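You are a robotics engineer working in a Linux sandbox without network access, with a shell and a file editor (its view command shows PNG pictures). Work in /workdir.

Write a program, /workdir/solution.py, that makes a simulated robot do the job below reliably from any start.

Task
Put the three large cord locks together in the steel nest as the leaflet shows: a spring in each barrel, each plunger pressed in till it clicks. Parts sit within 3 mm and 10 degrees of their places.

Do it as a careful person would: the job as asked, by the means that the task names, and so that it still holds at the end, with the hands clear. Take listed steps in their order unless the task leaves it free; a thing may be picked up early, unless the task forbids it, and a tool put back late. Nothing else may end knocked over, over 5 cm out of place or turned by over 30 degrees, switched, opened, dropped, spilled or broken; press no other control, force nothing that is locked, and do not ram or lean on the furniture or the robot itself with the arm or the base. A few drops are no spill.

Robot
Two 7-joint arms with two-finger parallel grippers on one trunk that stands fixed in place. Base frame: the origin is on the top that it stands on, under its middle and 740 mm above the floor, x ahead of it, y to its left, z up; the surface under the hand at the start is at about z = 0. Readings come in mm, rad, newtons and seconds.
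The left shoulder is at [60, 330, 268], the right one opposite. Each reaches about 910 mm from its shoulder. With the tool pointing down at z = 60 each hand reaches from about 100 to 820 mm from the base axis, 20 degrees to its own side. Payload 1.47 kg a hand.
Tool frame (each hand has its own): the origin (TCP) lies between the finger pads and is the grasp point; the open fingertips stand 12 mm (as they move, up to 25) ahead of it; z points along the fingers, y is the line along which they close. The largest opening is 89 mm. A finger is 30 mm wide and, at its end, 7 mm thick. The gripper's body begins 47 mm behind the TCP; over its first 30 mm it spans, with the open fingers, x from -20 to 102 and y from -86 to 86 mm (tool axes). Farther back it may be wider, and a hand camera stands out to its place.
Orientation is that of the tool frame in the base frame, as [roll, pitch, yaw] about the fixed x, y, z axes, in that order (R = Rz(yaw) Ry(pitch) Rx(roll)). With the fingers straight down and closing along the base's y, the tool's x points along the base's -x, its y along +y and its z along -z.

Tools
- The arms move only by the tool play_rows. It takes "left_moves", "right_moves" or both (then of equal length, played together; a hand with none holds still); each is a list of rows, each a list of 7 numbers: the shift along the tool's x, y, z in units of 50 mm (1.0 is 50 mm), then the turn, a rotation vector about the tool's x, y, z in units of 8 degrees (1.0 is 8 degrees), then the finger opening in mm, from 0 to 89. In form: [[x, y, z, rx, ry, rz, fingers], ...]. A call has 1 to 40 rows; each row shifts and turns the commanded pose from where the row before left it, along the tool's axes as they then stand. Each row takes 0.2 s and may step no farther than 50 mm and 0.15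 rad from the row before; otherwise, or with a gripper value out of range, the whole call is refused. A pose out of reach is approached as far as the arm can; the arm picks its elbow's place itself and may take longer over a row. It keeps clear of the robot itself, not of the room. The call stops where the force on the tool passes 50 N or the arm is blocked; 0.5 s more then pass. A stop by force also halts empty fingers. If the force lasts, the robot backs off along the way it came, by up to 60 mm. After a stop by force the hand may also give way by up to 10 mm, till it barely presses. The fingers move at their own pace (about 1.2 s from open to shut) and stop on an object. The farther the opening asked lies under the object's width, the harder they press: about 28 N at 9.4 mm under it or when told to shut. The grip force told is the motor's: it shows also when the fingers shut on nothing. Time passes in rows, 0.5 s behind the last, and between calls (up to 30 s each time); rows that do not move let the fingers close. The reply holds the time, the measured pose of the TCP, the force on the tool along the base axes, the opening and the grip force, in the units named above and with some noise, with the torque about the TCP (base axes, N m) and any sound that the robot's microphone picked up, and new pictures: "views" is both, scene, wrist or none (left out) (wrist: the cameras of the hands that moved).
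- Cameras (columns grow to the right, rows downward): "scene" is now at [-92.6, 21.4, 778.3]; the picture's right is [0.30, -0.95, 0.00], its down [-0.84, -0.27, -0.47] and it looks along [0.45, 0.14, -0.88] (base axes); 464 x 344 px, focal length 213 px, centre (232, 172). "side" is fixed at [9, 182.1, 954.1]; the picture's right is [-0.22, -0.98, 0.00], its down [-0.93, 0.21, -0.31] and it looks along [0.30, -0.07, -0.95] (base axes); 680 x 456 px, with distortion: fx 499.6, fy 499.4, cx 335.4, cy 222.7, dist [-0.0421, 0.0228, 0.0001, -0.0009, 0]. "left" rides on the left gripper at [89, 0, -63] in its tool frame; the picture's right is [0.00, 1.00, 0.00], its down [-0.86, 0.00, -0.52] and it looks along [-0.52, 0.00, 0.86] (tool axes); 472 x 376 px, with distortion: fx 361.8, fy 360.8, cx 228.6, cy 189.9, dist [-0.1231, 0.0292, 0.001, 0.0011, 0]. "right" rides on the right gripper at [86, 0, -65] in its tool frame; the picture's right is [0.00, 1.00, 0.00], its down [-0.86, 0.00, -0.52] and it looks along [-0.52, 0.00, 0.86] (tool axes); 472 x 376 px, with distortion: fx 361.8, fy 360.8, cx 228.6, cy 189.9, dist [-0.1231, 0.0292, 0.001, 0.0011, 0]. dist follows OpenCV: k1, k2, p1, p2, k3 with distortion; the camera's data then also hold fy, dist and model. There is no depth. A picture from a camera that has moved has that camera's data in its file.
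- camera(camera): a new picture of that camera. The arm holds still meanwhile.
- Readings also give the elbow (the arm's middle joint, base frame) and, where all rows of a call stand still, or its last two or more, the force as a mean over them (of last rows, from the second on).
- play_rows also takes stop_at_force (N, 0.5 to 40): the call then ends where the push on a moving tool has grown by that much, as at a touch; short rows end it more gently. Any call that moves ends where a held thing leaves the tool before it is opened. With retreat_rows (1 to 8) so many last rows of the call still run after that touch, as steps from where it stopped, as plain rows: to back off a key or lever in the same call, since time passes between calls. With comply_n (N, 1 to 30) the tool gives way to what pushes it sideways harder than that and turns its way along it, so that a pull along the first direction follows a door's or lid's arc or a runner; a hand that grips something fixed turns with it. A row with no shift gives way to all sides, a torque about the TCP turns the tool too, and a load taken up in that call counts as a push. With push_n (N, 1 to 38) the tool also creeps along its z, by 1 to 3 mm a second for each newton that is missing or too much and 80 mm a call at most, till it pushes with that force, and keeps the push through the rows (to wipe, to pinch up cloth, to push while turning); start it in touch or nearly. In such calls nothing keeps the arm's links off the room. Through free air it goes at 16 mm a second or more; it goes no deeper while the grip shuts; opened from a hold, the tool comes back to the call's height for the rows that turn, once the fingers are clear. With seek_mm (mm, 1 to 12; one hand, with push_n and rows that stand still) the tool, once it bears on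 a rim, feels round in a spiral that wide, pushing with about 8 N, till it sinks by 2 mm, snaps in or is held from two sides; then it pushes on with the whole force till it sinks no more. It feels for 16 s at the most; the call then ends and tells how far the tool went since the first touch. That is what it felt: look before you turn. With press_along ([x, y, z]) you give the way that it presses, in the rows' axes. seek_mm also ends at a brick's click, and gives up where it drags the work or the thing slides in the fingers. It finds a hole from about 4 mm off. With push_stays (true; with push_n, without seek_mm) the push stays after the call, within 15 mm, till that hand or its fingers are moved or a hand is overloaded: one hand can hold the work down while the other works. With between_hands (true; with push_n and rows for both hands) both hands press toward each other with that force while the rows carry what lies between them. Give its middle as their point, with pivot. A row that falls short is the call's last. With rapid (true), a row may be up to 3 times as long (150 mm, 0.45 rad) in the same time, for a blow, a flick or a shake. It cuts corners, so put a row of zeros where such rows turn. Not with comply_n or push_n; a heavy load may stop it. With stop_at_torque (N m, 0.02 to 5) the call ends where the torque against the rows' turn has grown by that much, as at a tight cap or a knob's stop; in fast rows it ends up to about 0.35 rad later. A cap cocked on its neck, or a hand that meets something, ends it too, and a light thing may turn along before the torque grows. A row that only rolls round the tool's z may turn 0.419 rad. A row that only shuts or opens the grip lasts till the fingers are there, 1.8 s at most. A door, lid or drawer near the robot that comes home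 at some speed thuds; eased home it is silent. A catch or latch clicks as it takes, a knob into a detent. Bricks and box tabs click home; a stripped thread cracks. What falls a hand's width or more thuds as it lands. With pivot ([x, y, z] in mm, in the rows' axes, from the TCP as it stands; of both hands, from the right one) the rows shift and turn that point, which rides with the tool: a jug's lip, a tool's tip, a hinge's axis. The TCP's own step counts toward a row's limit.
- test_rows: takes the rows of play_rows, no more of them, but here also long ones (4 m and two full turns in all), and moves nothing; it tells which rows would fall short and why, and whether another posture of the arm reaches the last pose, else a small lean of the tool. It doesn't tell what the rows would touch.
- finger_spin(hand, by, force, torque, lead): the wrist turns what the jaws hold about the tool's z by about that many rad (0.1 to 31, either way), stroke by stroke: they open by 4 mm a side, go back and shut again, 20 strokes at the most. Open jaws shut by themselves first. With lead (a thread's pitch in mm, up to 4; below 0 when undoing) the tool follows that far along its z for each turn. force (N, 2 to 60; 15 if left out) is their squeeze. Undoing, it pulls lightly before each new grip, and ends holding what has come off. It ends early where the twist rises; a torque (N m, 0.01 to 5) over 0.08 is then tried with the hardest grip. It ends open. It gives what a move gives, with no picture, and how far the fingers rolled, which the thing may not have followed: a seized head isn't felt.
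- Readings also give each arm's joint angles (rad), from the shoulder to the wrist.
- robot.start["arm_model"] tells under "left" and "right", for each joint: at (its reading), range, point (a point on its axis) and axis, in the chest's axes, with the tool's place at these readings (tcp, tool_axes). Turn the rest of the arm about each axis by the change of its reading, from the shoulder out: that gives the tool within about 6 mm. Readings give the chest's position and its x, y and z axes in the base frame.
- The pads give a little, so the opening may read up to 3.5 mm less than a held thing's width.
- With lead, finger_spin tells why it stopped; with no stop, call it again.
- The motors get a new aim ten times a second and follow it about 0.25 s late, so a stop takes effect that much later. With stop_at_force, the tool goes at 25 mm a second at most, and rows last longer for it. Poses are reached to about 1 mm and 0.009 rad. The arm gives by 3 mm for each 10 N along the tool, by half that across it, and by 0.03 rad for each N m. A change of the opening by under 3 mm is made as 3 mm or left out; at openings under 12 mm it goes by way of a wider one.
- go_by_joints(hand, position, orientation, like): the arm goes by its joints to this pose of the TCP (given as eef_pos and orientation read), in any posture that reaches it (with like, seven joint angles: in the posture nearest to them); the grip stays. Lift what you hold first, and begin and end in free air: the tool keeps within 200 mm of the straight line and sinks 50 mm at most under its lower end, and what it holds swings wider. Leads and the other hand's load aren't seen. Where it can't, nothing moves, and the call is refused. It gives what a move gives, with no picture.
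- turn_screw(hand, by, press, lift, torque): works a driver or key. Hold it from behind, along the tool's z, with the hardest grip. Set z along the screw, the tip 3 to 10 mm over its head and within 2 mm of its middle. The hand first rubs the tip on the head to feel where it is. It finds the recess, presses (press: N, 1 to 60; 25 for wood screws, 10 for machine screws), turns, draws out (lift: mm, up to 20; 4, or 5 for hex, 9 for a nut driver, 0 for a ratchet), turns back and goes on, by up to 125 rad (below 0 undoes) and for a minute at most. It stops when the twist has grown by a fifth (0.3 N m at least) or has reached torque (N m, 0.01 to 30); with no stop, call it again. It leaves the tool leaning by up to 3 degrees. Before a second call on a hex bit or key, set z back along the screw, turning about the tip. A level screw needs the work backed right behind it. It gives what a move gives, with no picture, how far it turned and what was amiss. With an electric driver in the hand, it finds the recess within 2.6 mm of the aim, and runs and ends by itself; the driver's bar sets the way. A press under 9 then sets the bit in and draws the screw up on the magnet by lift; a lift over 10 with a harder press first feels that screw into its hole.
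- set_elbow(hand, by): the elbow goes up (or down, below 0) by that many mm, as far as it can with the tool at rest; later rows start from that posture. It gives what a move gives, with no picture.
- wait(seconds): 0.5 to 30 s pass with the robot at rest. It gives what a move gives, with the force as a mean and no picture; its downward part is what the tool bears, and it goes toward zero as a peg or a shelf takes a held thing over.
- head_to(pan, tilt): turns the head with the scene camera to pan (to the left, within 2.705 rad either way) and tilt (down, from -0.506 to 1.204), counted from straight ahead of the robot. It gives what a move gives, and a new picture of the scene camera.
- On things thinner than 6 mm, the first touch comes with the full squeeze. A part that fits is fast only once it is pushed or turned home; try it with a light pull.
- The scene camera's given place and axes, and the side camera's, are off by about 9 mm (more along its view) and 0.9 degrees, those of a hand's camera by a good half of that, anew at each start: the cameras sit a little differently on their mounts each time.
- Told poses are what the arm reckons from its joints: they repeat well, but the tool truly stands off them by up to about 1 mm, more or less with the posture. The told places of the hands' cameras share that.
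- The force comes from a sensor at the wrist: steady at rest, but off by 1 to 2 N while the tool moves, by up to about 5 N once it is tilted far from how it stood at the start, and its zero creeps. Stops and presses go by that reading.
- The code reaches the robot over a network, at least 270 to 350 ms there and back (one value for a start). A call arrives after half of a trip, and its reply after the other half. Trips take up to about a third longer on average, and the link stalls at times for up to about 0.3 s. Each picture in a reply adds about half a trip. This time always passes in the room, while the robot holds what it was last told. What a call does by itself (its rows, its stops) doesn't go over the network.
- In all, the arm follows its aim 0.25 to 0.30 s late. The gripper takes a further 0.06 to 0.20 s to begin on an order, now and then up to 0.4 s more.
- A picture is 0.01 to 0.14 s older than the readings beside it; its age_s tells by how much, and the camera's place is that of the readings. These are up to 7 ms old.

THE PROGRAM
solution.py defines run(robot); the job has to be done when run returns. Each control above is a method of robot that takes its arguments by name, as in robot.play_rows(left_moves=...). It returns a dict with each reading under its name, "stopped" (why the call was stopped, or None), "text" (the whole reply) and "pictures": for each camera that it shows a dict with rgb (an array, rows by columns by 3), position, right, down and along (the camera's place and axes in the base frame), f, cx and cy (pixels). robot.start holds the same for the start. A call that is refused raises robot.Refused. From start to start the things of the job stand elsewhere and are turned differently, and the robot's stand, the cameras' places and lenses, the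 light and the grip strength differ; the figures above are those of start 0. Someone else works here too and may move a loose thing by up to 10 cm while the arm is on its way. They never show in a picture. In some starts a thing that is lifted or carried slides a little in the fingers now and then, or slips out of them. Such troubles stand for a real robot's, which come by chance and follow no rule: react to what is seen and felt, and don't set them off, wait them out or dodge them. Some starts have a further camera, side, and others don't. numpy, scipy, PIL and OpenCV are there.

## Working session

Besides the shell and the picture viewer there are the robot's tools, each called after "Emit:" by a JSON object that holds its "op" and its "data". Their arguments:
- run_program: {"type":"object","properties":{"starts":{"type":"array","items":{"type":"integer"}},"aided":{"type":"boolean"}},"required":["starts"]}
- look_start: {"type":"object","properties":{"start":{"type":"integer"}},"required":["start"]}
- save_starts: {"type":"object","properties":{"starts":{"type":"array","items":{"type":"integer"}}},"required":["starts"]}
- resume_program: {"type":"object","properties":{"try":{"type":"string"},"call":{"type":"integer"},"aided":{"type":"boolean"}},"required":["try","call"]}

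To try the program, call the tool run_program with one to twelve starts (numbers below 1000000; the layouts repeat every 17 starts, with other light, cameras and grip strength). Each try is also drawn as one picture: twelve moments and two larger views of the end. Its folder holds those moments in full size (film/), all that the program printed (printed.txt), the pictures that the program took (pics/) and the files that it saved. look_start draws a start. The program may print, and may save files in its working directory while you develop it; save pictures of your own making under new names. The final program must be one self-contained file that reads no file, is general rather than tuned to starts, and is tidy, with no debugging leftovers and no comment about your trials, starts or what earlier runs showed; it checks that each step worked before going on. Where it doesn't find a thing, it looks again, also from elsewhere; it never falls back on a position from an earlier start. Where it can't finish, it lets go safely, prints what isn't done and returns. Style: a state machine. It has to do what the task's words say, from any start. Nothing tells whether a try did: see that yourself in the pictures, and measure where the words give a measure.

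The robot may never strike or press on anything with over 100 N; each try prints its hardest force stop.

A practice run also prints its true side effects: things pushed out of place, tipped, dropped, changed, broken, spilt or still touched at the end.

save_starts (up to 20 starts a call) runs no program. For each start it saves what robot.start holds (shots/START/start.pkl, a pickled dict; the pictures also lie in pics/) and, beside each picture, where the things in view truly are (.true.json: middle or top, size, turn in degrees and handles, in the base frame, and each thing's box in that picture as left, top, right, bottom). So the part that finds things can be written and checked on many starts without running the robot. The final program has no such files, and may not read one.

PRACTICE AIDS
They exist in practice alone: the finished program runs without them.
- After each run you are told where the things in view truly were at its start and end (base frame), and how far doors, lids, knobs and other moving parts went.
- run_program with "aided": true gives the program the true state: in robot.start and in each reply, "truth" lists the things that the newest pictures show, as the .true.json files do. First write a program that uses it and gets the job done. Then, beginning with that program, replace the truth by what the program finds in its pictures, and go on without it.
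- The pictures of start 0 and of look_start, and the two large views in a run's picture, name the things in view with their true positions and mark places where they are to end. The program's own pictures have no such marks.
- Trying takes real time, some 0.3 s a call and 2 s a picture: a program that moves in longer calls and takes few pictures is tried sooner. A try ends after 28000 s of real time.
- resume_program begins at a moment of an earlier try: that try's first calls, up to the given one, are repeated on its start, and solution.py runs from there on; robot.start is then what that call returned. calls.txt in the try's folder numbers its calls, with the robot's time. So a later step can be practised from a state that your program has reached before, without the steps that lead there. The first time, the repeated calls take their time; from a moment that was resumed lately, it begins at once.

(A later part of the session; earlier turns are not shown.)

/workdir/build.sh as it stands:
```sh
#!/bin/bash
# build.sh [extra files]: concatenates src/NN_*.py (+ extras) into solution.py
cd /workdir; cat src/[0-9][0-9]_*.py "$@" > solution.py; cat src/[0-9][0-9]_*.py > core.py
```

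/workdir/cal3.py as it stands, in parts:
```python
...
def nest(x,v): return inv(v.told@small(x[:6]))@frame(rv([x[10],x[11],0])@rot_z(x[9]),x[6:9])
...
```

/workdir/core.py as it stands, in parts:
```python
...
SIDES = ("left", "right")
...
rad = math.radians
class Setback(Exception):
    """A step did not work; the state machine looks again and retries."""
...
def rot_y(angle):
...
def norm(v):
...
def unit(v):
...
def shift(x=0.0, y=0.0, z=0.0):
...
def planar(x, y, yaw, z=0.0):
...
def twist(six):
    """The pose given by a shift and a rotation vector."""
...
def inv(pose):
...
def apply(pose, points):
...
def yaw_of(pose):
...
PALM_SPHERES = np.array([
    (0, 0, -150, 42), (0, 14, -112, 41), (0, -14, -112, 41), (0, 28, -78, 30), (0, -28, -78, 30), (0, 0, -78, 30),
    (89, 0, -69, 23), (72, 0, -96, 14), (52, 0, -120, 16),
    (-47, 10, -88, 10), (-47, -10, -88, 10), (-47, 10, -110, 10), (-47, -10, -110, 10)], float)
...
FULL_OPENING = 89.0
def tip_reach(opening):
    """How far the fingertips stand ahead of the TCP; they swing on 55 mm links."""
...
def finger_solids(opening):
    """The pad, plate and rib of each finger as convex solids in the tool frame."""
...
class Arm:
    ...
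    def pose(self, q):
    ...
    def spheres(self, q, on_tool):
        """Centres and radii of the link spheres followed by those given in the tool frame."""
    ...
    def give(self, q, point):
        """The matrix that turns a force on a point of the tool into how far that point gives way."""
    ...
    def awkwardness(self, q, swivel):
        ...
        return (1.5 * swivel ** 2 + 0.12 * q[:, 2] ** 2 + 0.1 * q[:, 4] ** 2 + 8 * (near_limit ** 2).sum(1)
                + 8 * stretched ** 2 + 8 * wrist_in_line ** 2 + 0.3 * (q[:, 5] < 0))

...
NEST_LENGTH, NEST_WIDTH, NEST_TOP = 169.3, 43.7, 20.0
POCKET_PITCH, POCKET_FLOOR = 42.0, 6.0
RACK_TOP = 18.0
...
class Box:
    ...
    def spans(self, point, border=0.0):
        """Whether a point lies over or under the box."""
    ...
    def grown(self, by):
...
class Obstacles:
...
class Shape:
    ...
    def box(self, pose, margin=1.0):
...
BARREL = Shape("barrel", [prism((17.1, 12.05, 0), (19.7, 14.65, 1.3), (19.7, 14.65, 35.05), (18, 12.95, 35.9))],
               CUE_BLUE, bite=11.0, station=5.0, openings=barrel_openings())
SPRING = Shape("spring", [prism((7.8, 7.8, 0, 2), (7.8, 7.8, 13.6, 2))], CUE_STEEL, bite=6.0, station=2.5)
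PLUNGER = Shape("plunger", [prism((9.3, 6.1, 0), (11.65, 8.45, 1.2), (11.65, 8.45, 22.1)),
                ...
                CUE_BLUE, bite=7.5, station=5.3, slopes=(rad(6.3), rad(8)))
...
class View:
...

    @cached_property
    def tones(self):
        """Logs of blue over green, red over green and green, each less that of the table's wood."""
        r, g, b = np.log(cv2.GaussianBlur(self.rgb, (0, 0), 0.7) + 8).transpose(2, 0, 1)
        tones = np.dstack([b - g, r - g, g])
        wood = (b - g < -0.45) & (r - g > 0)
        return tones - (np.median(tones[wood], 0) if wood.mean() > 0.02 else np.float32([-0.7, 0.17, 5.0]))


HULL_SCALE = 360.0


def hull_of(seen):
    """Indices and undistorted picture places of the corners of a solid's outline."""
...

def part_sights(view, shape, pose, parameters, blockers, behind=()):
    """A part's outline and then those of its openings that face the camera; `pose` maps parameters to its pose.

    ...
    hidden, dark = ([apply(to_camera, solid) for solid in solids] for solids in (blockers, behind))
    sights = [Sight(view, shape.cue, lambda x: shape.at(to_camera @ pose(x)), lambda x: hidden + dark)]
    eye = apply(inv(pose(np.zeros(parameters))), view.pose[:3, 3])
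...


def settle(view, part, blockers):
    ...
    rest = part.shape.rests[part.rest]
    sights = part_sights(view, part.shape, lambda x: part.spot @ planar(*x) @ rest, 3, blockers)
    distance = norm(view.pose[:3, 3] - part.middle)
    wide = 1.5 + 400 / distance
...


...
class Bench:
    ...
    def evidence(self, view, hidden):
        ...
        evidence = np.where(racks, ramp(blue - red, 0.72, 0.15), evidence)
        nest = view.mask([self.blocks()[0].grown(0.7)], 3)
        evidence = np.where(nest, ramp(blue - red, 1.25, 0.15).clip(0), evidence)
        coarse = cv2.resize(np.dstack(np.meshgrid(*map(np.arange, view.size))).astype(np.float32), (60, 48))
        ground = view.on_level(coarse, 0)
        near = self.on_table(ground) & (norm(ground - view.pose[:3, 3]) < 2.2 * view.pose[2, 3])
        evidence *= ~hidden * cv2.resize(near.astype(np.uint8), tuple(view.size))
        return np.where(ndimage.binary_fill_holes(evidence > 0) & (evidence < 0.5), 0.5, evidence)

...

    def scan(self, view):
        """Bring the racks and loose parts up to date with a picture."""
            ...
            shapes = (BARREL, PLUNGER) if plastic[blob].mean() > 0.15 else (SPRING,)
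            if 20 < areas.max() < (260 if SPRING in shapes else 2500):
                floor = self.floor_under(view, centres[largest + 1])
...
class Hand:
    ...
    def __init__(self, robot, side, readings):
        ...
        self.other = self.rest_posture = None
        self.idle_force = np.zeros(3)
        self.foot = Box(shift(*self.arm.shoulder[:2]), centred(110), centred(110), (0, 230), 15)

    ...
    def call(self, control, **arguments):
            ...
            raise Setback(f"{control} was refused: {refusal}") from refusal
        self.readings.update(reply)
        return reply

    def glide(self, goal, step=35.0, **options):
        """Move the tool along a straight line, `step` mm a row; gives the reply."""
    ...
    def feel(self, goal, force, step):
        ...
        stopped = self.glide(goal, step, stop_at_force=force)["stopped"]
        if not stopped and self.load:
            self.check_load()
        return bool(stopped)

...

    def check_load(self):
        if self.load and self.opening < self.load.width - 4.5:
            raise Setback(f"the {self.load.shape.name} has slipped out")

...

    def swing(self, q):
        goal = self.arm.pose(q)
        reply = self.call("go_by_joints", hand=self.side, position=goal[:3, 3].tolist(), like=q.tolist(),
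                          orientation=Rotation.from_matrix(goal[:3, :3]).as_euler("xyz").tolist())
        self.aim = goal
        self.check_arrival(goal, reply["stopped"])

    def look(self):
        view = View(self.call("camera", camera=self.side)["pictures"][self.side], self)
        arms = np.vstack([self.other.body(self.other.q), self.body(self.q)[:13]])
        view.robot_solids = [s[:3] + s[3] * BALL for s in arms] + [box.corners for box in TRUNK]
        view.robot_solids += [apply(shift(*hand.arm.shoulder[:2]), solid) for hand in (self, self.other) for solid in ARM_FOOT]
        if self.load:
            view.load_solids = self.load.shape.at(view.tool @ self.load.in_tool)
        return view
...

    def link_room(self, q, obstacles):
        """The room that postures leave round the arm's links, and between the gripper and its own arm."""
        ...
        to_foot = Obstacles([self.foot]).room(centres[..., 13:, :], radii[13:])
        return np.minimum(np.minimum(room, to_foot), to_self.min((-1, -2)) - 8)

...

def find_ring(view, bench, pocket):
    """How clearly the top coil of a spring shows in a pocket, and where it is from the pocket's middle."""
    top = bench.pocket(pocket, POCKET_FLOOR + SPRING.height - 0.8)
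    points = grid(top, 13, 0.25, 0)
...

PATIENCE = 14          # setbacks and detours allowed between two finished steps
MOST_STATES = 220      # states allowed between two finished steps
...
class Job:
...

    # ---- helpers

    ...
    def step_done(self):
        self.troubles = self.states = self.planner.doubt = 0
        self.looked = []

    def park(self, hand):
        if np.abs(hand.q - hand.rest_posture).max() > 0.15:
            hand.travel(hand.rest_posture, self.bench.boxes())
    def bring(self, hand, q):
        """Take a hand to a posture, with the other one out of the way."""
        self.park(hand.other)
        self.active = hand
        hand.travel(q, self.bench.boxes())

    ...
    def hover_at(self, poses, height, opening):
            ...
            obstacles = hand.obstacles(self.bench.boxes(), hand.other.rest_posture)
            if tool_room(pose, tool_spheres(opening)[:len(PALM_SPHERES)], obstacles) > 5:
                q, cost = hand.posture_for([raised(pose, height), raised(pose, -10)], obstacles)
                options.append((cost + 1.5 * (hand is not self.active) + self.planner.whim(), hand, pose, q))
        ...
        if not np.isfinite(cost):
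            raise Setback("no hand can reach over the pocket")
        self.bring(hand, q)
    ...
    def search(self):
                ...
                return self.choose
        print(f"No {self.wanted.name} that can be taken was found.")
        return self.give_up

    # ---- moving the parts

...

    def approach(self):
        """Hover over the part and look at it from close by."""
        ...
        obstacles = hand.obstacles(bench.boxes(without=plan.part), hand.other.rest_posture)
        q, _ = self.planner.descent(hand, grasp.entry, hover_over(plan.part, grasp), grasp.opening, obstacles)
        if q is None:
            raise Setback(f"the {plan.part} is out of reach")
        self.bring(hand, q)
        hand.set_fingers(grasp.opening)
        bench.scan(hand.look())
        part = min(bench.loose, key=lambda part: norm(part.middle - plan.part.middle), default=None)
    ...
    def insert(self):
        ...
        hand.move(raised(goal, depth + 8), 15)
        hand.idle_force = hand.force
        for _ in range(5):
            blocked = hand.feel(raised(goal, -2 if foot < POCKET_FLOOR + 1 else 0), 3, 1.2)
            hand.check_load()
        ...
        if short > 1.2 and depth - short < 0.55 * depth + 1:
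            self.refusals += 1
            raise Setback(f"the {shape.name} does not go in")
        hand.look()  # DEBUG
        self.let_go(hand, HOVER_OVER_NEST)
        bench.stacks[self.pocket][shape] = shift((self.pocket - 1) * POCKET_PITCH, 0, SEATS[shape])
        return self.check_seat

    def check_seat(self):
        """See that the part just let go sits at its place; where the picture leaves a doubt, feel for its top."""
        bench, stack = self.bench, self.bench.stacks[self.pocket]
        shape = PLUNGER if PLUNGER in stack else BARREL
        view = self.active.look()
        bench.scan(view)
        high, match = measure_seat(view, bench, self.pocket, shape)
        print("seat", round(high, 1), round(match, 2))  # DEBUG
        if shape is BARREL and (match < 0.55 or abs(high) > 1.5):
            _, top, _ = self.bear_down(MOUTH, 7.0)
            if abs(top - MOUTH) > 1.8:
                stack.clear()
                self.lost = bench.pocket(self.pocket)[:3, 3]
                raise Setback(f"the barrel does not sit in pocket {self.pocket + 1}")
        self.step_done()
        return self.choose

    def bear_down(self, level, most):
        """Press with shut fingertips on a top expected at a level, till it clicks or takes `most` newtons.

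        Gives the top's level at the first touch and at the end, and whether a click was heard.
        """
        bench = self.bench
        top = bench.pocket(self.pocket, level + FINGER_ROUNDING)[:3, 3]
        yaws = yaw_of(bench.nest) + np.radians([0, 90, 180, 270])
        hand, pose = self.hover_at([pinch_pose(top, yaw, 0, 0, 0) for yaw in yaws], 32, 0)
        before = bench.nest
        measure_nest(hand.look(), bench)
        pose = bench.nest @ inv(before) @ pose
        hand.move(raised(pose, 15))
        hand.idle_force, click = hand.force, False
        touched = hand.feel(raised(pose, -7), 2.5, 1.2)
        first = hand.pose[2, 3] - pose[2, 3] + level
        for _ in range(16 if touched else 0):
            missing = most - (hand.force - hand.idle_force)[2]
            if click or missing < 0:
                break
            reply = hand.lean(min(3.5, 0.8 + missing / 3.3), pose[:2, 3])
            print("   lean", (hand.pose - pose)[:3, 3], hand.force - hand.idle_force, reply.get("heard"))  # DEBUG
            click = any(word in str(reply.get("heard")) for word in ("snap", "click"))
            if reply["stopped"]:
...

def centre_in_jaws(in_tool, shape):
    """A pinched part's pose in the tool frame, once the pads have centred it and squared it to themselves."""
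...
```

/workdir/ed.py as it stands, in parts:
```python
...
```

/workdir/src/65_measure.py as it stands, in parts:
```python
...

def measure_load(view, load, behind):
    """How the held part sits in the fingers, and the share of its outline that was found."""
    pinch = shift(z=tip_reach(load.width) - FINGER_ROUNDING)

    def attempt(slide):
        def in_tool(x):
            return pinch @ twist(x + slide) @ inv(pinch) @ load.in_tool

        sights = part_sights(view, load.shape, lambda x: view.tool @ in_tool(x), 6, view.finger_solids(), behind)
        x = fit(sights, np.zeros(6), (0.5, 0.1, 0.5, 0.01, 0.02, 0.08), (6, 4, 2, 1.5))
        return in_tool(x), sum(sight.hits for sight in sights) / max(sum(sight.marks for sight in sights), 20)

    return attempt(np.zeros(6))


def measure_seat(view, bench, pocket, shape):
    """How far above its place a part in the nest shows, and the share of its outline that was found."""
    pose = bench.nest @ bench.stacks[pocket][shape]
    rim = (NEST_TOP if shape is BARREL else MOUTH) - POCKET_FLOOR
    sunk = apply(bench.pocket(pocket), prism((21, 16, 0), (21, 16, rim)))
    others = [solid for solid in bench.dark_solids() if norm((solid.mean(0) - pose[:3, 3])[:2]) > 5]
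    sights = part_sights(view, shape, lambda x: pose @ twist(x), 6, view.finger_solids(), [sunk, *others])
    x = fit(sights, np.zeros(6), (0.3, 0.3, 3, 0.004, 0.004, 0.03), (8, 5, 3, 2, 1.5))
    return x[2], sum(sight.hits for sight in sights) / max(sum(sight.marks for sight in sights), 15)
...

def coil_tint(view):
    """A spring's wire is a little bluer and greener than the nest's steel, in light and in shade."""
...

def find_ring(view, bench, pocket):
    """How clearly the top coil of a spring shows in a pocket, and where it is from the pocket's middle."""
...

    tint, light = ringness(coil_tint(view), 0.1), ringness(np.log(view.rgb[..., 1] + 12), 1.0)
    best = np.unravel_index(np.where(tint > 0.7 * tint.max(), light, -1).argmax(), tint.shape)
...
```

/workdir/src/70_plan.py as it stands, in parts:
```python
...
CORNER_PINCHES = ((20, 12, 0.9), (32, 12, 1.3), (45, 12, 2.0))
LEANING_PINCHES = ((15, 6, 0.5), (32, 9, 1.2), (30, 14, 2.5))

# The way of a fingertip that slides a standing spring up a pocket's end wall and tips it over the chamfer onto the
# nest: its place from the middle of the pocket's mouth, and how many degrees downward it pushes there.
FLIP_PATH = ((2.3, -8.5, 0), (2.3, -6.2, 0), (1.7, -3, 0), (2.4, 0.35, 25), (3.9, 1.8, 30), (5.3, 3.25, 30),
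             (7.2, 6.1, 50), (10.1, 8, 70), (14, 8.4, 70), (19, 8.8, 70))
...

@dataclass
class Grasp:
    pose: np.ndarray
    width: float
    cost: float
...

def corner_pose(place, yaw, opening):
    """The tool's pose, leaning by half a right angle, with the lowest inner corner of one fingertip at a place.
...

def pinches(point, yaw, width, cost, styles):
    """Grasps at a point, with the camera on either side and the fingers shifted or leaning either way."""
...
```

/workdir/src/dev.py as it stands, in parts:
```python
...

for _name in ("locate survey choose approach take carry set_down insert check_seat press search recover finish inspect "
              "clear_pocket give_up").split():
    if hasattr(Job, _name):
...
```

View /workdir/v/m.png

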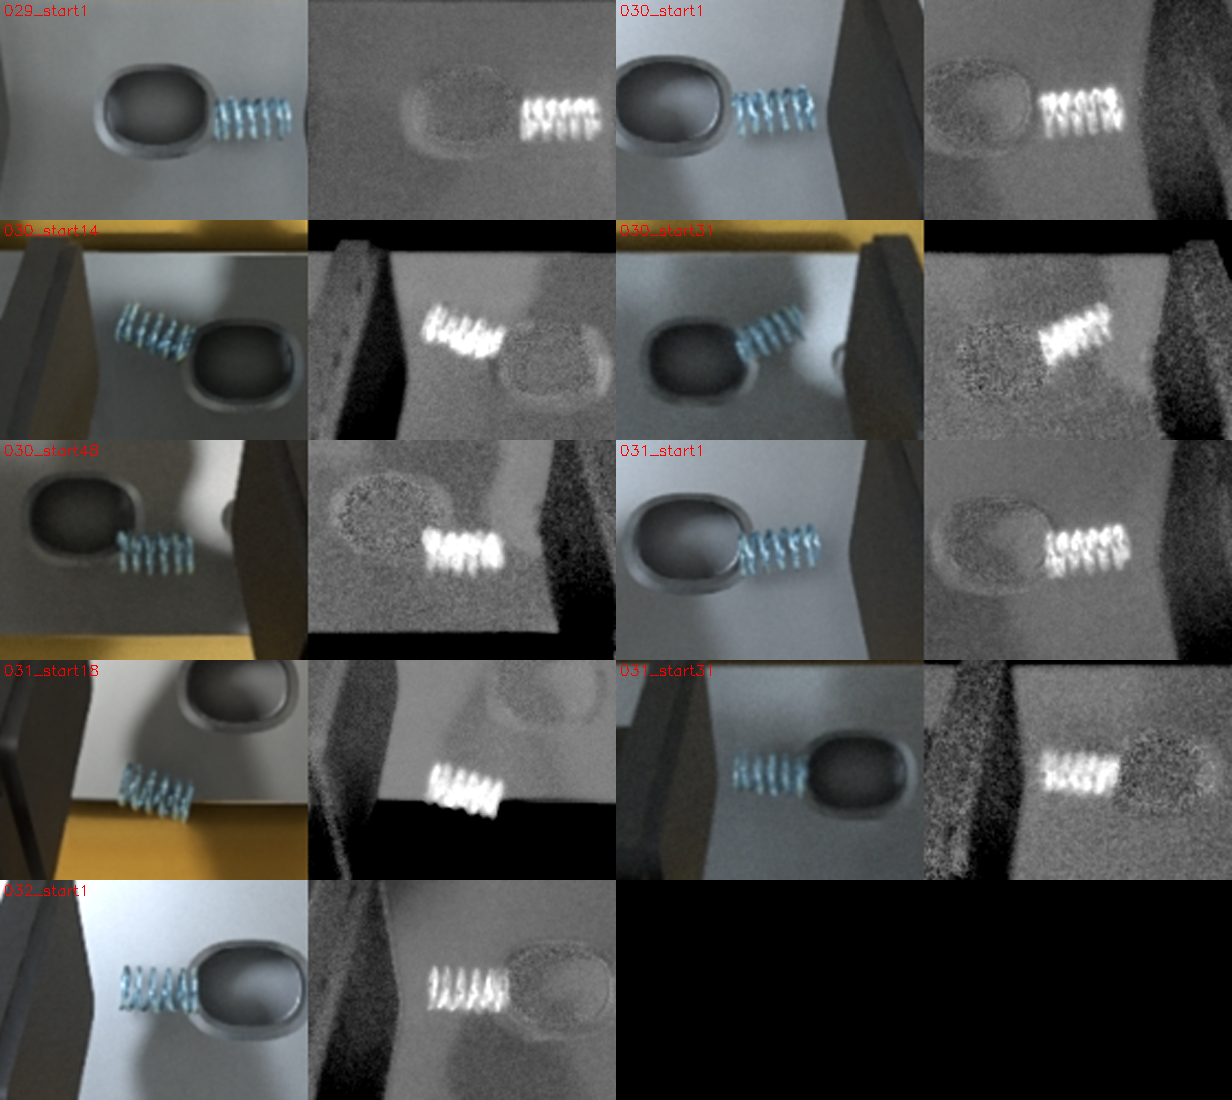

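```bash
cd /workdir && ls runs/01[0-5]* -d; grep -h -E "^(load|seat|pressed)" runs/01[0-5]*/printed.txt runs/01[0-5]*/trace.txt 2>/dev/null | sed 's/^\[[0-9]*\] //' | awk '{print}' | cut -c1-90 | sort -k1,1 -k2,2n | awk '$1=="load"' | head -70
```

```text
runs/010_start0
runs/010_start2
runs/011_start0
runs/012_start0
runs/013_start0
runs/014_start10
runs/014_start12
runs/014_start15
runs/014_start3
runs/014_start4
runs/014_start5
runs/015_start14
load 0.3 [ 0.09 -0.    0.09] [ 0.01  0.02 -0.06] 8.1
load 0.35 [0.08 0.01 0.07] [-0.02  0.05 -0.12] 8.1
load 0.4 [-0.26  0.   -0.24] [ 0.   -0.12  0.1 ] 8.1
load 0.45 [-0.04 -0.03 -0.07] [ 0.   -0.02  0.1 ] 8.1
load 0.45 [-0.16  0.   -0.21] [-0.01  0.01 -0.04] 7.6
load 0.45 [0.18 0.02 0.14] [-0.06  0.11  0.16] 8.1
load 0.45 [0.22 0.01 0.24] [-0.01  0.03  0.3 ] 7.9
load 0.55 [0.16 0.01 0.1 ] [ 0.    0.12 -0.11] 8.1
load 0.55 [0.23 0.02 0.21] [-0.04  0.1  -0.06] 8.0
load 0.55 [0.67 0.   0.73] [-0.01  0.03  0.05] 7.6
load 0.6 [-0.06  0.04 -0.05] [-0.11 -0.02  0.15] 7.9
load 0.7 [-0.3   0.02 -0.22] [-0.07 -0.17  0.17] 8.1
load 0.72 [ 0.6   0.57 -0.16] [-0.5   2.76  1.79] 19.6
load 0.72 [-0.02  0.01 -0.02] [-0.11 -0.17 -0.39] 17.9
load 0.73 [-0.38 -0.08 -0.28] [0.15 0.57 0.  ] 14.9
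load 0.76 [-0.42 -0.12  0.29] [ 0.11 -0.25  0.28] 14.9
load 0.77 [-0.55  0.02  0.04] [-0.04 -0.2  -0.06] 14.9
load 0.78 [-0.04 -0.03 -0.07] [0.07 0.1  0.05] 18.0
load 0.8 [-0.45  0.19 -0.52] [-0.01 -0.49 -0.91] 8.1
load 0.8 [0.11 0.03 0.14] [-0.08 -0.01 -0.14] 8.0
load 0.81 [-0.63  0.19  0.03] [-0.39 -0.79  0.13] 14.8
load 0.81 [0.25 0.31 0.4 ] [-0.63 -0.    0.35] 14.8
load 0.82 [-0.46 -0.18 -0.36] [ 0.27 -0.29  0.25] 14.8
load 0.82 [-0.5 -0.  -0.4] [ 0.05 -0.34  0.55] 17.9
load 0.82 [-1.48  0.19 -1.33] [-0.27  0.02  0.18] 14.8
load 0.84 [-0.01 -0.14 -0.05] [0.24 0.14 0.37] 14.8
load 0.85 [ 0.08  0.14 -0.21] [-0.    0.25  0.5 ] 8.1
load 0.86 [-0.64  0.16 -0.11] [-0.35 -0.47  0.21] 18.0
load 0.86 [-0.77  0.04 -0.07] [-0.09 -0.75 -0.04] 18.0
load 0.87 [ 0.13  0.21 -0.01] [-0.3   0.03  2.63] 15.1
load 0.87 [-0.2   0.1  -0.07] [-0.26 -0.19 -0.03] 14.7
load 0.87 [-0.37  0.14 -0.01] [-0.39 -0.61  0.03] 14.8
load 0.88 [-0.38 -0.04  0.06] [0.08 0.06 0.21] 18.0
load 0.89 [-0.01  0.09  0.24] [-0.22  0.22  0.35] 14.8
load 0.89 [-0.08  0.04  0.09] [-0.05 -0.12 -0.09] 14.7
load 0.9 [0.05 0.22 0.05] [-0.39 -0.08 -0.17] 14.7
load 0.91 [-0.01  0.01  0.01] [-0.05  0.24 -0.47] 18.0
load 0.91 [0.23 0.03 0.54] [-0.09  0.32 -0.18] 18.1
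load 0.94 [-0.06  0.18  0.12] [-0.32  0.37  0.35] 18.0
load 0.94 [-0.5  -0.   -0.17] [-0.04 -0.5  -0.43] 18.0
load 0.95 [-0.1  -0.06  0.06] [ 0.12  0.16 -0.04] 18.0
load 0.95 [-0.35  0.01 -0.01] [ 0.13 -0.14  0.64] 18.0
load 0.97 [-0.26 -0.22  0.5 ] [ 0.27 -0.71 -0.79] 17.9
```

```bash
cd /workdir && cp -r src bak/src_ctx8
python3 - <<'E'
from ed import *
# --- arm
sub('20','+ 0.3 * (q[:, 5] < 0))','+ 1.5 * (q[:, 5] < 0))')
# --- view
sub('30','''

HULL_SCALE = 360.0
''','''
    @cached_property
    def tint(self):
        """A spring's wire is a little bluer and greener than the nest's steel, in light and in shade."""
        red, green, blue = np.log(self.rgb + 12).transpose(2, 0, 1)
        return (green + blue) / 2 - red


HULL_SCALE = 360.0
''')
cut('65','def coil_tint(view):','def find_ring','')
sub('65','ringness(coil_tint(view), 0.1)','ringness(view.tint, 0.1)')
# --- find
sub('40','def part_sights(view, shape, pose, parameters, blockers, behind=()):','def part_sights(view, shape, pose, parameters, blockers, behind=(), cue=None):')
sub('40','sights = [Sight(view, shape.cue, lambda x: shape.at(to_camera @ pose(x)), lambda x: hidden + dark)]',
 'sights = [Sight(view, shape.cue if cue is None else cue, lambda x: shape.at(to_camera @ pose(x)), lambda x: hidden + dark)]')
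sub('40','''    sights = part_sights(view, part.shape, lambda x: part.spot @ planar(*x) @ rest, 3, blockers)
''','''    cue = 200 * view.tint if part.shape is SPRING and part.spot[2, 3] > 0 else None
    sights = part_sights(view, part.shape, lambda x: part.spot @ planar(*x) @ rest, 3, blockers, cue=cue)
''')
# --- bench
sub('50','''        nest = view.mask([self.blocks()[0].grown(0.7)], 3)
        evidence = np.where(nest, ramp(blue - red, 1.25, 0.15).clip(0), evidence)
''','''        nest = view.mask([self.blocks()[0].grown(0.7)], 3)
        evidence = np.where(nest, ramp(blue - red, 1.25, 0.15).clip(0), evidence)
        top = view.mask([apply(self.nest, NEST_RIM)]) & ~hidden
        if top.sum() > 1000:
            tinted = ramp(cv2.GaussianBlur(view.tint, (0, 0), 1), np.median(view.tint[top]) + 0.11, 0.04)
            evidence = np.where(top, tinted, evidence)
''')
sub('50','''    def scan(self, view):''','''    def in_pocket(self, view, pixel):
        """Whether a pixel looks into one of the pockets."""
        place = view.on_level(pixel, NEST_TOP)
        return any((np.abs(apply(inv(self.pocket(index)), place)[:2]) < (11, 8)).all() for index in range(3))

    def on_nest(self):
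        return [part for part in self.loose if part.spot[2, 3] > RACK_TOP + 1]

    def scan(self, view):''')
sub('50','''            if 20 < areas.max() < (260''','''            if SPRING in shapes and self.in_pocket(view, centres[largest + 1]):
                open_ground[blob] = 0
                continue
            if 20 < areas.max() < (260''')
# --- hand
sub('60','''        self.idle_force = np.zeros(3)
''','''        self.idle_force, self.clicks = np.zeros(3), 0
        self.balked = np.zeros((0, 7))    # postures that the arm has failed to reach
''')
sub('60','''        self.readings.update(reply)
        return reply
''','''        self.readings.update(reply)
        self.clicks += any(word in str(reply.get("heard")) for word in ("snap", "click"))
        return reply
''')
cut('60','    def swing(self, q):','    def look(self):','''    def swing(self, q):
        goal = self.arm.pose(q)
        try:
            reply = self.call("go_by_joints", hand=self.side, position=goal[:3, 3].tolist(), like=q.tolist(),
                              orientation=Rotation.from_matrix(goal[:3, :3]).as_euler("xyz").tolist())
        except Setback:
            self.balked = np.vstack([self.balked, q])
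            raise
        if reply["stopped"] and not self.load:
            self.balked = np.vstack([self.balked, q])
        self.aim = goal
        self.check_arrival(goal, reply["stopped"])

''')
sub('60','''    def link_room(self, q, obstacles):''','''    def room_to_balked(self, q):
        """A made-up gap that keeps plans away from the postures that the arm has failed to reach."""
        return 100 * (np.abs(q[..., None, :] - self.balked).max(-1).min(-1, initial=9) - 0.2)

    def link_room(self, q, obstacles):''')
sub('60','return np.minimum(np.minimum(room, to_foot), to_self.min((-1, -2)) - 8)','return np.min([room, to_foot, to_self.min((-1, -2)) - 8, self.room_to_balked(q)], 0)')
# --- measure
cut('65','def measure_load(view, load, behind):','def measure_seat','''def measure_load(view, load, behind):
    """How the held part sits in the fingers, where it may have slid or swung, and how much of its outline was found."""
    pinch = shift(z=tip_reach(load.width) - FINGER_ROUNDING)
    down = unit(view.tool[2, :3] * [-1, 0, -1])

    def attempt(slide, swing):
        def in_tool(x):
            return pinch @ twist(x + np.r_[slide * down, 0, swing, 0]) @ inv(pinch) @ load.in_tool

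        sights = part_sights(view, load.shape, lambda x: view.tool @ in_tool(x), 6, view.finger_solids(), behind)
        x = fit(sights, np.zeros(6), (0.5, 0.1, 0.5, 0.01, 0.02, 0.08), (6, 4, 2, 1.5))
        return in_tool(x), sum(sight.hits for sight in sights) / max(sum(sight.marks for sight in sights), 20)

    in_tool, match = attempt(0, 0)
    if match < 0.65:
        rivals = itertools.starmap(attempt, itertools.product((-2, 0, 2, 4, 6), (-0.3, -0.15, 0, 0.15, 0.3)))
        rival = max(rivals, key=lambda result: result[1])
        if rival[1] > max(match + 0.25, 0.65):
            return rival
    return in_tool, match


''')
# --- plan
cut('70',"# The way of a fingertip that slides",'\n\n@dataclass\nclass Grasp','')
s=open('src/70_plan.py').read()
i=s.index('def corner_pose'); j=s.index('def pinches')
corner=s[i:j]
open('src/70_plan.py','w').write((s[:i]+s[j:]).replace('(30, 14, 2.5))\n\n\n\n','(30, 14, 2.5))\n\n\n'))
open('src/75_tip.py','w').write('''# ---------------------------------------------------------------- tipping a spring out of a pocket

POCKET_END, POCKET_BEVEL = 10.45, 3.0    # from a pocket's middle to its end wall; the bevel round its mouth
FINGER_DEPTH = 9.2                       # how deep a fingertip's corner goes into the middle of a pocket
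WALL_FRICTION = rad(22)
AHEAD = np.array([1.0, 0.0, 0.0])


'''+corner+'''def tipping_path(depth):
    """The way of a fingertip that drags a standing spring up a pocket's end wall, over the bevel and onto the nest.

    Gives its place from the middle of the pocket's mouth, the way that it pushes and the spring's tilt in degrees.
    The push always runs through the point where the spring bears on the nest, so that the spring does not twist away.
    """
    lever, rise = SPRING.width / math.cos(WALL_FRICTION), SPRING.width * math.tan(WALL_FRICTION)
    rim = POCKET_END + POCKET_BEVEL
    bearings = np.array([(POCKET_END, rise - depth, 0), (POCKET_END, -POCKET_BEVEL, 0), (POCKET_END, -POCKET_BEVEL, 45),
                         (rim, 0, 45), (rim, 0, 90), (rim + 11.5, 0, 90)])
    run = np.r_[0, np.cumsum(norm(np.diff(bearings, axis=0) * [1, 1, rad(lever)]))]
    for at in np.linspace(0, run[-1], round(run[-1] / 1.3)):
        x, z, tilt = (np.interp(at, run, column) for column in bearings.T)
        way = rot_y(rad(tilt) - WALL_FRICTION) @ AHEAD
        yield np.array([x, 0, z]) - lever * way, way, tilt


class Fingertip:
    """The lowest corner of one finger, steered by place and by force in the frame of a pocket's mouth."""

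    def __init__(self, hand, mouth, yaw, opening):
        self.hand, self.mouth, self.yaw, self.opening = hand, mouth, yaw, opening
        self.give = mouth[:3, :3].T @ hand.arm.give(hand.q, mouth[:3, 3]) @ mouth[:3, :3]
        self.trim = np.zeros(3)

    def pose_at(self, *place):
        return corner_pose(self.mouth @ shift(*place), self.yaw, self.opening)

    def place_of(self, pose):
        return (inv(self.mouth) @ pose @ inv(self.pose_at()) @ self.mouth)[:3, 3]

    @property
    def force(self):
        return (self.hand.force - self.hand.idle_force) @ self.mouth[:3, :3]

    def set_trim(self):
        """Note how far the arm stands off its aim, apart from giving way to the force."""
        self.trim = self.place_of(self.hand.aim) - self.place_of(self.hand.pose) + self.give @ self.force

    def push(self, place, way, strength):
        """Go to a place while pushing one way with a given force; gives the force reached."""
        self.hand.glide(self.pose_at(*place + strength * self.give @ way + self.trim), 1)
        miss, pressed = place - self.place_of(self.hand.pose), -self.force @ way
        self.trim += 0.5 * (miss - miss @ way * way) + 0.4 * (strength - pressed) * self.give @ way
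        return pressed


''')
E
sed -n 1,16p src/70_plan.py; tail -c 300 src/70_plan.py; tail -c 200 src/65_measure.py
```

```text
# ---------------------------------------------------------------- planning a part's way

HOVER_OVER_TABLE, HOVER_OVER_NEST = 52.0, 72.0
FINGER_CORNER, FINGER_ROUNDING = 12.0, 3.85    # where the fingertip's corners are, and their radius
OPEN_TO_LEAVE = 5.0

# Ways to vary a pinch: the tool's pitch in degrees, how far the part is from the fingertip's middle, and the cost.
LEVEL_PINCHES = ((0, 0, 0), (0, 4, 0.15), (0, 8, 0.4), (0, 9.5, 0.6), (0, 11, 0.9), (0, 12.5, 1.5))
CORNER_PINCHES = ((20, 12, 0.9), (32, 12, 1.3), (45, 12, 2.0))
LEANING_PINCHES = ((15, 6, 0.5), (32, 9, 1.2), (30, 14, 2.5))


@dataclass
class Grasp:
    pose: np.ndarray
    width: float
:
                break
        if best and best.cost < 4.5 + self.doubt:
            return best
        for part in parts:
            staged = self.staged(part, pocket, bias)
            if staged and not (best and best.cost < staged.cost + 2):
                return staged
        return best


.1), ringness(np.log(view.rgb[..., 1] + 12), 1.0)
    best = np.unravel_index(np.where(tint > 0.7 * tint.max(), light, -1).argmax(), tint.shape)
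    return tint.max(), np.array([x[best], y[best], 0])
```

```bash
cd /workdir && python3 - <<'E'
from ed import *
cut('80','PATIENCE = 14','    # ---- helpers','''PATIENCE = 16          # setbacks and detours allowed between two finished steps
MOST_STATES = 600
MOST_PRESS = 43.0      # N
MOST_PRESSES = 3       # on one plunger


class Job:
    """The state machine: each state is a method that returns the next one, or None when there is no more to do."""

    def __init__(self, robot):
        self.robot, readings = robot, dict(robot.start)
        self.hands = left, right = [Hand(robot, side, readings) for side in SIDES]
        left.other, right.other = right, left
        self.bench = self.planner = self.plan = self.release = self.pocket = None
        self.fingertip = self.offset = None      # the finger that works in a pocket; where the spring stands in it
        self.active, self.surveyed = right, False
        self.wanted, self.lost = BARREL, None    # the kind of part needed next; where one went missing
        self.presses, self.clicked, self.clicks_before = [0, 0, 0], set(), 0
        self.troubles = self.refusals = 0
        self.looked = []

    def run(self):
        state = self.locate
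        for _ in range(MOST_STATES):
            state = self.enter(state)
            if not state or self.troubles > PATIENCE:
                break
        for state in (self.put_away, self.let_down, self.withdraw):
            self.enter(state)
        self.report()

    def enter(self, state):
        try:
            return state()
        except (Setback, ValueError, cv2.error) as trouble:
            print(f"Setback in {state.__name__}: {trouble}")
            self.count_trouble()
            return self.recover

''')
sub('80','self.troubles = self.states = self.planner.doubt = 0','self.troubles = self.planner.doubt = 0')
sub('80','''    def park(self, hand):
''','''    def count_clicks(self):
        return sum(hand.clicks for hand in self.hands)

    def park(self, hand):
        if hand.room_to_balked(hand.rest_posture) < 0:
            hand.rest_posture = self.choose_rest_posture(hand)
''')
sub('80','''        self.park(hand.other)
        self.active = hand
''','''        if q is None:
            raise Setback(f"the {hand.side} hand cannot reach its place")
        self.park(hand.other)
        self.active = hand
''')
sub('80','''            if tool_room(pose, tool_spheres(opening)[:len(PALM_SPHERES)], obstacles) > 5:
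''','''            spheres = tool_spheres(opening)
            if tool_room(pose, spheres[:len(PALM_SPHERES)], obstacles) > 5 and tool_room(raised(pose, height), spheres, obstacles) > 5:
''')
sub('80','raise Setback("no hand can reach over the pocket")','raise Setback("no hand can reach over the nest")')
sub('80','''        print(f"No {self.wanted.name} that can be taken was found.")
        return self.give_up
''','''        print(f"No {self.wanted.name} that can be taken was found.")
        return None
''')
cut('80','    # ---- moving the parts','    def approach(self):','''    # ---- choosing the next step

    def choose(self):
        """Clear the nest of what does not belong there; then pick the next part and its pocket, in the leaflet's order."""
        bench = self.bench

        def bias(hand, _):
            return 0.7 * (hand is not self.active)

        for part in bench.on_nest():
            self.plan = self.planner.staged(part, 1, bias)
            if self.plan:
                return self.approach
        if bench.crowded:
            return self.size_up_pocket
        for self.wanted, self.pocket in itertools.product(LEAFLET_ORDER, range(3)):
            if self.wanted not in bench.stacks[self.pocket]:
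                parts = sorted((part for part in bench.loose if part.shape is self.wanted),
                               key=lambda part: norm(part.middle - bench.nest[:3, 3]) + 100 * self.planner.whim())
                self.plan = self.planner.plan(parts, self.pocket, bias)
                return self.approach if self.plan else self.search
            if self.wanted is PLUNGER and self.pocket not in self.clicked and self.presses[self.pocket] < MOST_PRESSES:
                return self.press
        return None

    # ---- a spring that stands in a pocket cannot be pinched, so one finger tips it out

    def size_up_pocket(self):
        """See whether and where a spring stands in a pocket."""
        bench, pocket = self.bench, min(self.bench.crowded)
        mouth = bench.pocket(pocket, NEST_TOP)
        poses = [corner_pose(mouth @ shift(-24), yaw_of(mouth) + turn, 48) for turn in np.radians([90, -90])]
        hand, pose = self.hover_at(poses, 44 if bench.fitted() else 22, 48)
        view = hand.look()
        bench.scan(view)
        seen, offset = find_ring(view, bench, pocket)
        print("ring", hand.side, round(seen, 3), offset)  # DEBUG
        if seen < RING_SEEN:
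            bench.crowded.remove(pocket)
            if self.fingertip:
                self.fingertip, self.lost = None, None if bench.on_nest() else mouth[:3, 3]
                self.step_done()
            return self.look_round
        # The spring goes over the nearer end; the other finger hangs in the next pocket or past the nest's end.
        way = 1 if offset[0] > 0 else -1
        opening = POCKET_PITCH - 2.5 if 0 <= pocket + way < 3 else POCKET_PITCH + 6
        mouth = bench.pocket(pocket, NEST_TOP) @ planar(0, 0, np.pi * (way < 0))
        self.fingertip, self.offset = Fingertip(hand, mouth, yaw_of(pose) + np.pi, opening), way * offset
        others = Obstacles([box for box in bench.boxes() if not box.spans(mouth[:3, 3])])
        for place, _, _ in tipping_path(FINGER_DEPTH):
            if tool_room(self.fingertip.pose_at(*place), tool_spheres(opening), others) < 0:
                raise Setback(f"there is no room to tip the spring out of pocket {pocket + 1}")
        self.count_trouble()
        return self.reach_in

    def reach_in(self):
        """Lower the fingertip behind the spring and push that against the pocket's end wall."""
        tip, (along, across, _) = self.fingertip, self.offset
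        hand, entry, depth = tip.hand, min(along - 5, -0.5), FINGER_DEPTH - abs(across)
        hand.set_fingers(tip.opening)
        hand.move(tip.pose_at(entry, across, 4))
        hand.call("wait", seconds=0.5)
        hand.idle_force = hand.force
        hand.feel(tip.pose_at(entry, across, -min(depth, 1.5 * entry + 9.5)), 3, 1)
        hand.glide(tip.pose_at(-0.5, across, -depth), 1)
        tip.set_trim()
        for _ in range(4):
            if tip.push(np.array([POCKET_END - SPRING.width - 0.1 * across ** 2, across, -depth]), AHEAD, 3) > 2:
                break
        print("wall", tip.place_of(hand.pose), tip.force)  # DEBUG
        return self.tip_out if along > 4.5 and abs(across) < 1.1 else self.centre_spring

    def centre_spring(self):
        """Roll the spring along the end wall to its middle."""
        tip, across = self.fingertip, self.offset[1]
        depth = FINGER_DEPTH - abs(across)
        for side in np.linspace(across, -across, 2 + int(abs(across)))[1:]:
            tip.push(np.array([POCKET_END - SPRING.width, side, -depth]), AHEAD, 3)
        tip.hand.glide(tip.pose_at(0.5, -across, -depth), 1)
        tip.hand.move(hover(tip.hand.aim, NEST_TOP + 22), 5)
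        return self.size_up_pocket

    def tip_out(self):
        """Drag the spring up the wall and lay it on the nest, following it where it rolls aside."""
        tip, side = self.fingertip, self.offset[1]
        for count, (place, way, tilt) in enumerate(tipping_path(FINGER_DEPTH - abs(side))):
            pressed = tip.push(place + [0, side, 0], way, 4.0 if tilt < 90 else 3.3)
            print("flip", round(tilt), place, tip.place_of(tip.hand.pose) - place, tip.force)  # DEBUG
            if pressed < 0.7 and count > 2:
                break
            if tilt > 80:
                side -= np.clip(1.5 * tip.force[1] / max(pressed, 2.5), -0.5, 0.5)
        tip.hand.glide(raised(tip.hand.aim, 6), 0.8)
        tip.hand.move(hover(tip.hand.aim, NEST_TOP + 22), 5)
        return self.size_up_pocket

    # ---- moving the parts

''')
sub('80','''        q, _ = self.planner.descent(hand, grasp.entry, hover_over(plan.part, grasp), grasp.opening, obstacles)
        if q is None:
            raise Setback(f"the {plan.part} is out of reach")
        self.bring(hand, q)
''','''        self.bring(hand, self.planner.descent(hand, grasp.entry, hover_over(plan.part, grasp), grasp.opening, obstacles)[0])
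''')
sub('80','''        hand.idle_force = hand.force
        for _ in range(5):
''','''        hand.idle_force, self.clicks_before = hand.force, self.count_clicks()
        for _ in range(5):
''')
sub('80','''            self.refusals += 1
            raise Setback(f"the {shape.name} does not go in")
        hand.look()  # DEBUG
''','''            self.refusals += 1
            if shape is BARREL:
                bench.crowded.add(self.pocket)
            raise Setback(f"the {shape.name} does not go in")
        bench.crowded.discard(self.pocket)
''')
sub('80','''        return self.check_seat

''','''        return self.check_spring if shape is SPRING else self.check_seat

    def check_spring(self):
        """Look down into the barrel for the spring."""
        bench = self.bench
        view = self.look_at(bench.pocket(self.pocket, MOUTH)[:3, 3], 165, (0, 6), [self.active], opening=60)
        bench.scan(view)
        print("bore", find_ring(view, bench, self.pocket, BORE_FLOOR))  # DEBUG
        self.step_done()
        return self.choose

''')
sub('65','def find_ring(view, bench, pocket):','def find_ring(view, bench, pocket, floor=POCKET_FLOOR):')
sub('65','POCKET_FLOOR + SPRING.height - 0.8','floor + SPRING.height - 0.8')
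cut('80','    def check_seat(self):','def centre_in_jaws','''    def check_seat(self):
        """See that the part just let go sits at its place; where the picture leaves a doubt, feel for a barrel's top."""
        bench, stack = self.bench, self.bench.stacks[self.pocket]
        shape = PLUNGER if PLUNGER in stack else BARREL
        view = self.active.look()
        bench.scan(view)
        high, match = measure_seat(view, bench, self.pocket, shape)
        print("seat", round(high, 1), round(match, 2))  # DEBUG
        if shape is BARREL and (match < 0.55 or abs(high) > 1.5):
            pose, top = self.touch_top(MOUTH)
            if top is None or abs(top + self.bear_down(pose, 7.0) - MOUTH) > 1.8:
                stack.clear()
                self.lost = bench.pocket(self.pocket)[:3, 3]
                raise Setback(f"the barrel does not sit in pocket {self.pocket + 1}")
        self.step_done()
        return self.choose

    # ---- pressing

    def touch_top(self, level):
        """Feel with shut fingertips for a top expected at a level; gives the tool's pose for that and the level found."""
        bench = self.bench
        top = bench.pocket(self.pocket, level + FINGER_ROUNDING)[:3, 3]
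        yaws = yaw_of(bench.nest) + np.radians([0, 90, 180, 270])
        hand, pose = self.hover_at([pinch_pose(top, yaw, 0, 0, 0) for yaw in yaws], 32, 0)
        before = bench.nest
        measure_nest(hand.look(), bench)
        pose = bench.nest @ inv(before) @ pose
        hand.move(raised(pose, 15))
        hand.idle_force = hand.force
        touched = hand.feel(raised(pose, -8), 2.5, 1.2)
        print("touched", touched, round(level + hand.pose[2, 3] - pose[2, 3], 1))  # DEBUG
        return pose, level + hand.pose[2, 3] - pose[2, 3] if touched else None

    def bear_down(self, pose, most):
        """Press on what the fingertips touch till it clicks or takes `most` newtons; gives how far its top moved."""
        hand = self.active
        first, clicks = hand.pose[2, 3], hand.clicks
        for _ in range(16):
            missing = most - (hand.force - hand.idle_force)[2]
            if hand.clicks > clicks or missing < 0 or hand.lean(min(3.5, 0.8 + missing / 3.3), pose[:2, 3])["stopped"]:
                break
            print("   lean", (hand.pose - pose)[:3, 3], hand.force - hand.idle_force)  # DEBUG
        last = hand.pose[2, 3]
        hand.glide(raised(pose, last - pose[2, 3] + 3), 4)
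        hand.move(raised(pose, 32))
        return last - first

    def press(self):
        """Press the plunger till it clicks. Its height tells that it is there, with a spring under it."""
        level, name = SEATS[PLUNGER] + PLUNGER.height, f"the plunger in pocket {self.pocket + 1}"
        pose, top = self.touch_top(level)
        if top is None:
            del self.bench.stacks[self.pocket][PLUNGER]
            self.lost = self.bench.pocket(self.pocket)[:3, 3]
            raise Setback(f"{name} is missing")
        self.presses[self.pocket] += 1
        if top < level - 3:
            raise Setback(f"{name} sits too low to have a spring under it")
        self.bear_down(pose, MOST_PRESS)
        if self.count_clicks() == self.clicks_before:
            raise Setback(f"{name} did not click")
        self.clicked.add(self.pocket)
        self.step_done()
        return self.choose

    # ---- troubles and endings

    def recover(self):
        """Get the hand clear, and go on with what it holds or look for what was lost."""
        if not self.surveyed:
            return self.locate
        hand = self.active
        if hand.has_lost_load():
            hand.load, self.lost = None, hand.pose[:3, 3] * [1, 1, 0]
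        if not hand.load and hand.grip == 0 and hand.opening > 1:
            hand.set_fingers(min(hand.opening + OPEN_TO_LEAVE, FULL_OPENING))
        if not hand.load:
            hand.move(hover(hand.aim, HOVER_OVER_NEST), 10)
            return self.look_round
        hand.move(carrying_hover(hand.aim, hand.load, HOVER_OVER_NEST), 10)
        if self.refusals >= 2:
            self.plan.target, self.refusals = self.planner.put_aside(hand) or self.plan.target, 0
        return self.carry

    def look_round(self):
        """Look where a part went missing."""
        if self.lost is not None:
            place, self.lost = self.lost, None
            self.bench.scan(self.look_at(place, 330, (0, 20, 40), opening=FULL_OPENING))
        return self.choose

    def put_away(self):
        """Set a part that is still held down on a free place."""
        hand = self.active
        target = hand.load and not hand.has_lost_load() and self.planner.put_aside(hand)
        if target:
            self.plan.target = target
            self.carry()
            self.set_down()

    def let_down(self):
        """Failing that, lower it where it is."""
        hand = self.active
        if hand.load:
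            hand.feel(raised(hand.aim, 10 - hand.pose[2, 3]), 2.5, 3)
            self.let_go(hand, HOVER_OVER_NEST)

    def withdraw(self):
        """Take the hands away."""
        if self.surveyed:
            self.active.move(hover(self.active.aim, HOVER_OVER_NEST), 10)
            for hand in (self.active, self.active.other):
                self.park(hand)

    def report(self):
        for pocket in sorted({0, 1, 2} - self.clicked):
            stack = self.bench.stacks[pocket] if self.bench else {}
            missing = [f"no {shape.name}" for shape in LEAFLET_ORDER if shape not in stack]
            print(f"Not done: cord lock {pocket + 1} has {', '.join(missing) or 'not clicked'}.")
        if len(self.clicked) == 3:
            print("All three cord locks are together.")


''')
sub('60','''    def check_load(self):
        if self.load and self.opening < self.load.width - 4.5:
''','''    def has_lost_load(self):
        return self.load is not None and self.opening < self.load.width - 4.5

    def check_load(self):
        if self.has_lost_load():
''')
sub('80',"        if not stopped and self.load:\n","        if not stopped:\n") if False else None
sub('src/dev.py','''"locate survey choose approach take carry set_down insert check_seat press search recover finish inspect "
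              "clear_pocket give_up"''','''"locate survey choose approach take carry set_down insert check_seat check_spring press search recover look_round "
              "size_up_pocket reach_in centre_spring tip_out put_away withdraw"''')
E
./build.sh src/dev.py; python3 -m pyflakes solution.py 2>&1 | head; python3 -m pycodestyle --max-line-length=130 core.py 2>&1 | head
cat > t16.py <<'E'
"""tint evidence on nest: true springs"""
from nestset import *
import cv2
from viz import *
ims=[]
for run,job,v,tr in samples():
    b=job.bench; b.loose=[]
    b.scan(v)
    print(run,[(str(p),p.middle.round(1).tolist(),round(p.seen_from)) for p in b.loose],[t['centre'] for t in tr],b.puzzles)
    ims.append(draw_bench(v,b,vars(S),1,run))
sheet(ims,3)
E
python3 t16.py
```

```text
python3.13: No module named pyflakes
python3.13: No module named pycodestyle
029_start1 [('barrel (upright) at (159, -128)', [158.9, -127.7, 18.0], 190), ('plunger (flat) at (216, -55)', [216.2, -55.5, 6.0], 213), ('spring (flat) at (260, -158)', [259.9, -158.1, 23.9], 157)] [] [array([  99.88, -296.49,    7.  ])]
030_start1 [('barrel (upright) at (159, -126)', [158.7, -126.2, 18.0], 182), ('plunger (flat) at (216, -54)', [216.5, -54.0, 6.0], 205), ('spring (flat) at (259, -156)', [259.1, -155.6, 23.9], 147)] [[259.0, -156.0, 24.0]] [array([ 106.43, -291.8 ,    7.  ])]
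030_start14 [('barrel (upright) at (423, -102)', [422.7, -102.1, 18.0], 179), ('spring (flat) at (400, -167)', [399.7, -167.2, 23.9], 157), ('spring (upright) at (466, -130)', [466.2, -130.0, 6.8], 188)] [[399.0, -167.0, 24.0]] [array([ 432.68, -173.47,    7.  ]), array([ 398.83, -282.6 ,    7.  ]), array([347.63, -79.71,   7.  ])]
030_start31 [('barrel (upright) at (422, -102)', [422.4, -101.6, 18.0], 184), ('plunger (flat) at (345, -67)', [344.8, -66.9, 6.0], 219), ('spring (flat) at (419, -189)', [418.8, -188.9, 23.9], 162), ('spring (upright) at (466, -130)', [465.8, -129.6, 6.8], 194)] [[420.0, -189.0, 24.0]] [array([ 413.26, -188.49,    7.  ])]
030_start48 [('barrel (upright) at (423, -102)', [423.1, -102.5, 18.0], 175), ('spring (flat) at (412, -196)', [412.5, -196.2, 23.9], 154), ('spring (upright) at (466, -130)', [466.5, -130.2, 6.8], 184)] [[412.0, -197.0, 24.0]] [array([ 323.09, -202.38,    7.  ]), array([347.75, -81.63,   7.  ]), array([ 508.15, -235.34,    7.  ])]
031_start1 [('barrel (upright) at (158, -126)', [158.3, -126.1, 18.0], 182), ('plunger (flat) at (216, -54)', [216.2, -54.0, 6.0], 205), ('spring (flat) at (259, -159)', [259.0, -158.7, 23.9], 146)] [[259.0, -160.0, 24.0]] [array([ 105.84, -291.71,    7.  ])]
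031_start18 [('barrel (upright) at (159, -127)', [158.9, -127.1, 18.0], 193), ('plunger (flat) at (216, -55)', [216.1, -55.2, 6.0], 213), ('spring (flat) at (277, -190)', [277.4, -189.6, 23.9], 475)] [[278.0, -190.0, 24.0]] [array([ 104.34, -296.37,    7.  ])]
031_start31 [('barrel (upright) at (423, -102)', [422.7, -102.1, 18.0], 183), ('plunger (flat) at (346, -67)', [345.6, -66.9, 6.0], 218), ('spring (flat) at (395, -171)', [395.2, -171.4, 23.9], 160), ('spring (upright) at (466, -130)', [466.2, -130.0, 6.8], 193)] [[395.0, -171.0, 24.0]] []
032_start1 [('barrel (upright) at (159, -126)', [158.6, -126.2, 18.0], 183), ('plunger (flat) at (216, -54)', [216.3, -53.9, 6.0], 205), ('spring (flat) at (257, -190)', [257.2, -190.0, 23.9], 146)] [[258.0, -191.0, 24.0]] [array([ 106.54, -291.84,    7.  ])]
```

```bash
cd /workdir && cat > t17.py <<'E'
"""false springs on the nest in old full runs"""
from nestset import *
for run in sys.argv[1:]:
    run=sorted(glob.glob('runs/'+run+'*'))[0]
    start,log=pickle.load(open(run+'/log.pkl','rb'))
    snaps=pickle.load(open(run+'/snaps.pkl','rb'))
    n=0; worst=0
    for k,(name,_) in sorted(snaps.items()):
        if name not in('check_seat','approach','press','search','check_spring'): continue
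        i=next((j+1 for j in range(k,min(k+8,len(log))) if log[j][0]=='camera'),None)
        if not i: continue
        job=load_job(run,k); v=view_of(job,log,i); b=job.bench
        before=len(b.puzzles); b.scan(v); n+=1
        hid=v.mask(b.covers(v),4); ev=b.evidence(v,hid); top=v.mask([S.apply(b.nest,S.NEST_RIM)])&~hid
        pos=int(((ev>0)&top).sum()); worst=max(worst,pos)
        if b.on_nest() or pos>15: print(run,name,i,pos,[str(p) for p in b.on_nest()],len(b.puzzles)-before)
    print(run,n,'views, worst',worst)
E
python3 t17.py 014_start4 014_start5 014_start12 010_start2 2>&1 | tail -50
```

```text
runs/014_start4 9 views, worst 0
runs/014_start5 9 views, worst 0
runs/014_start12 9 views, worst 0
runs/010_start2 9 views, worst 4
```

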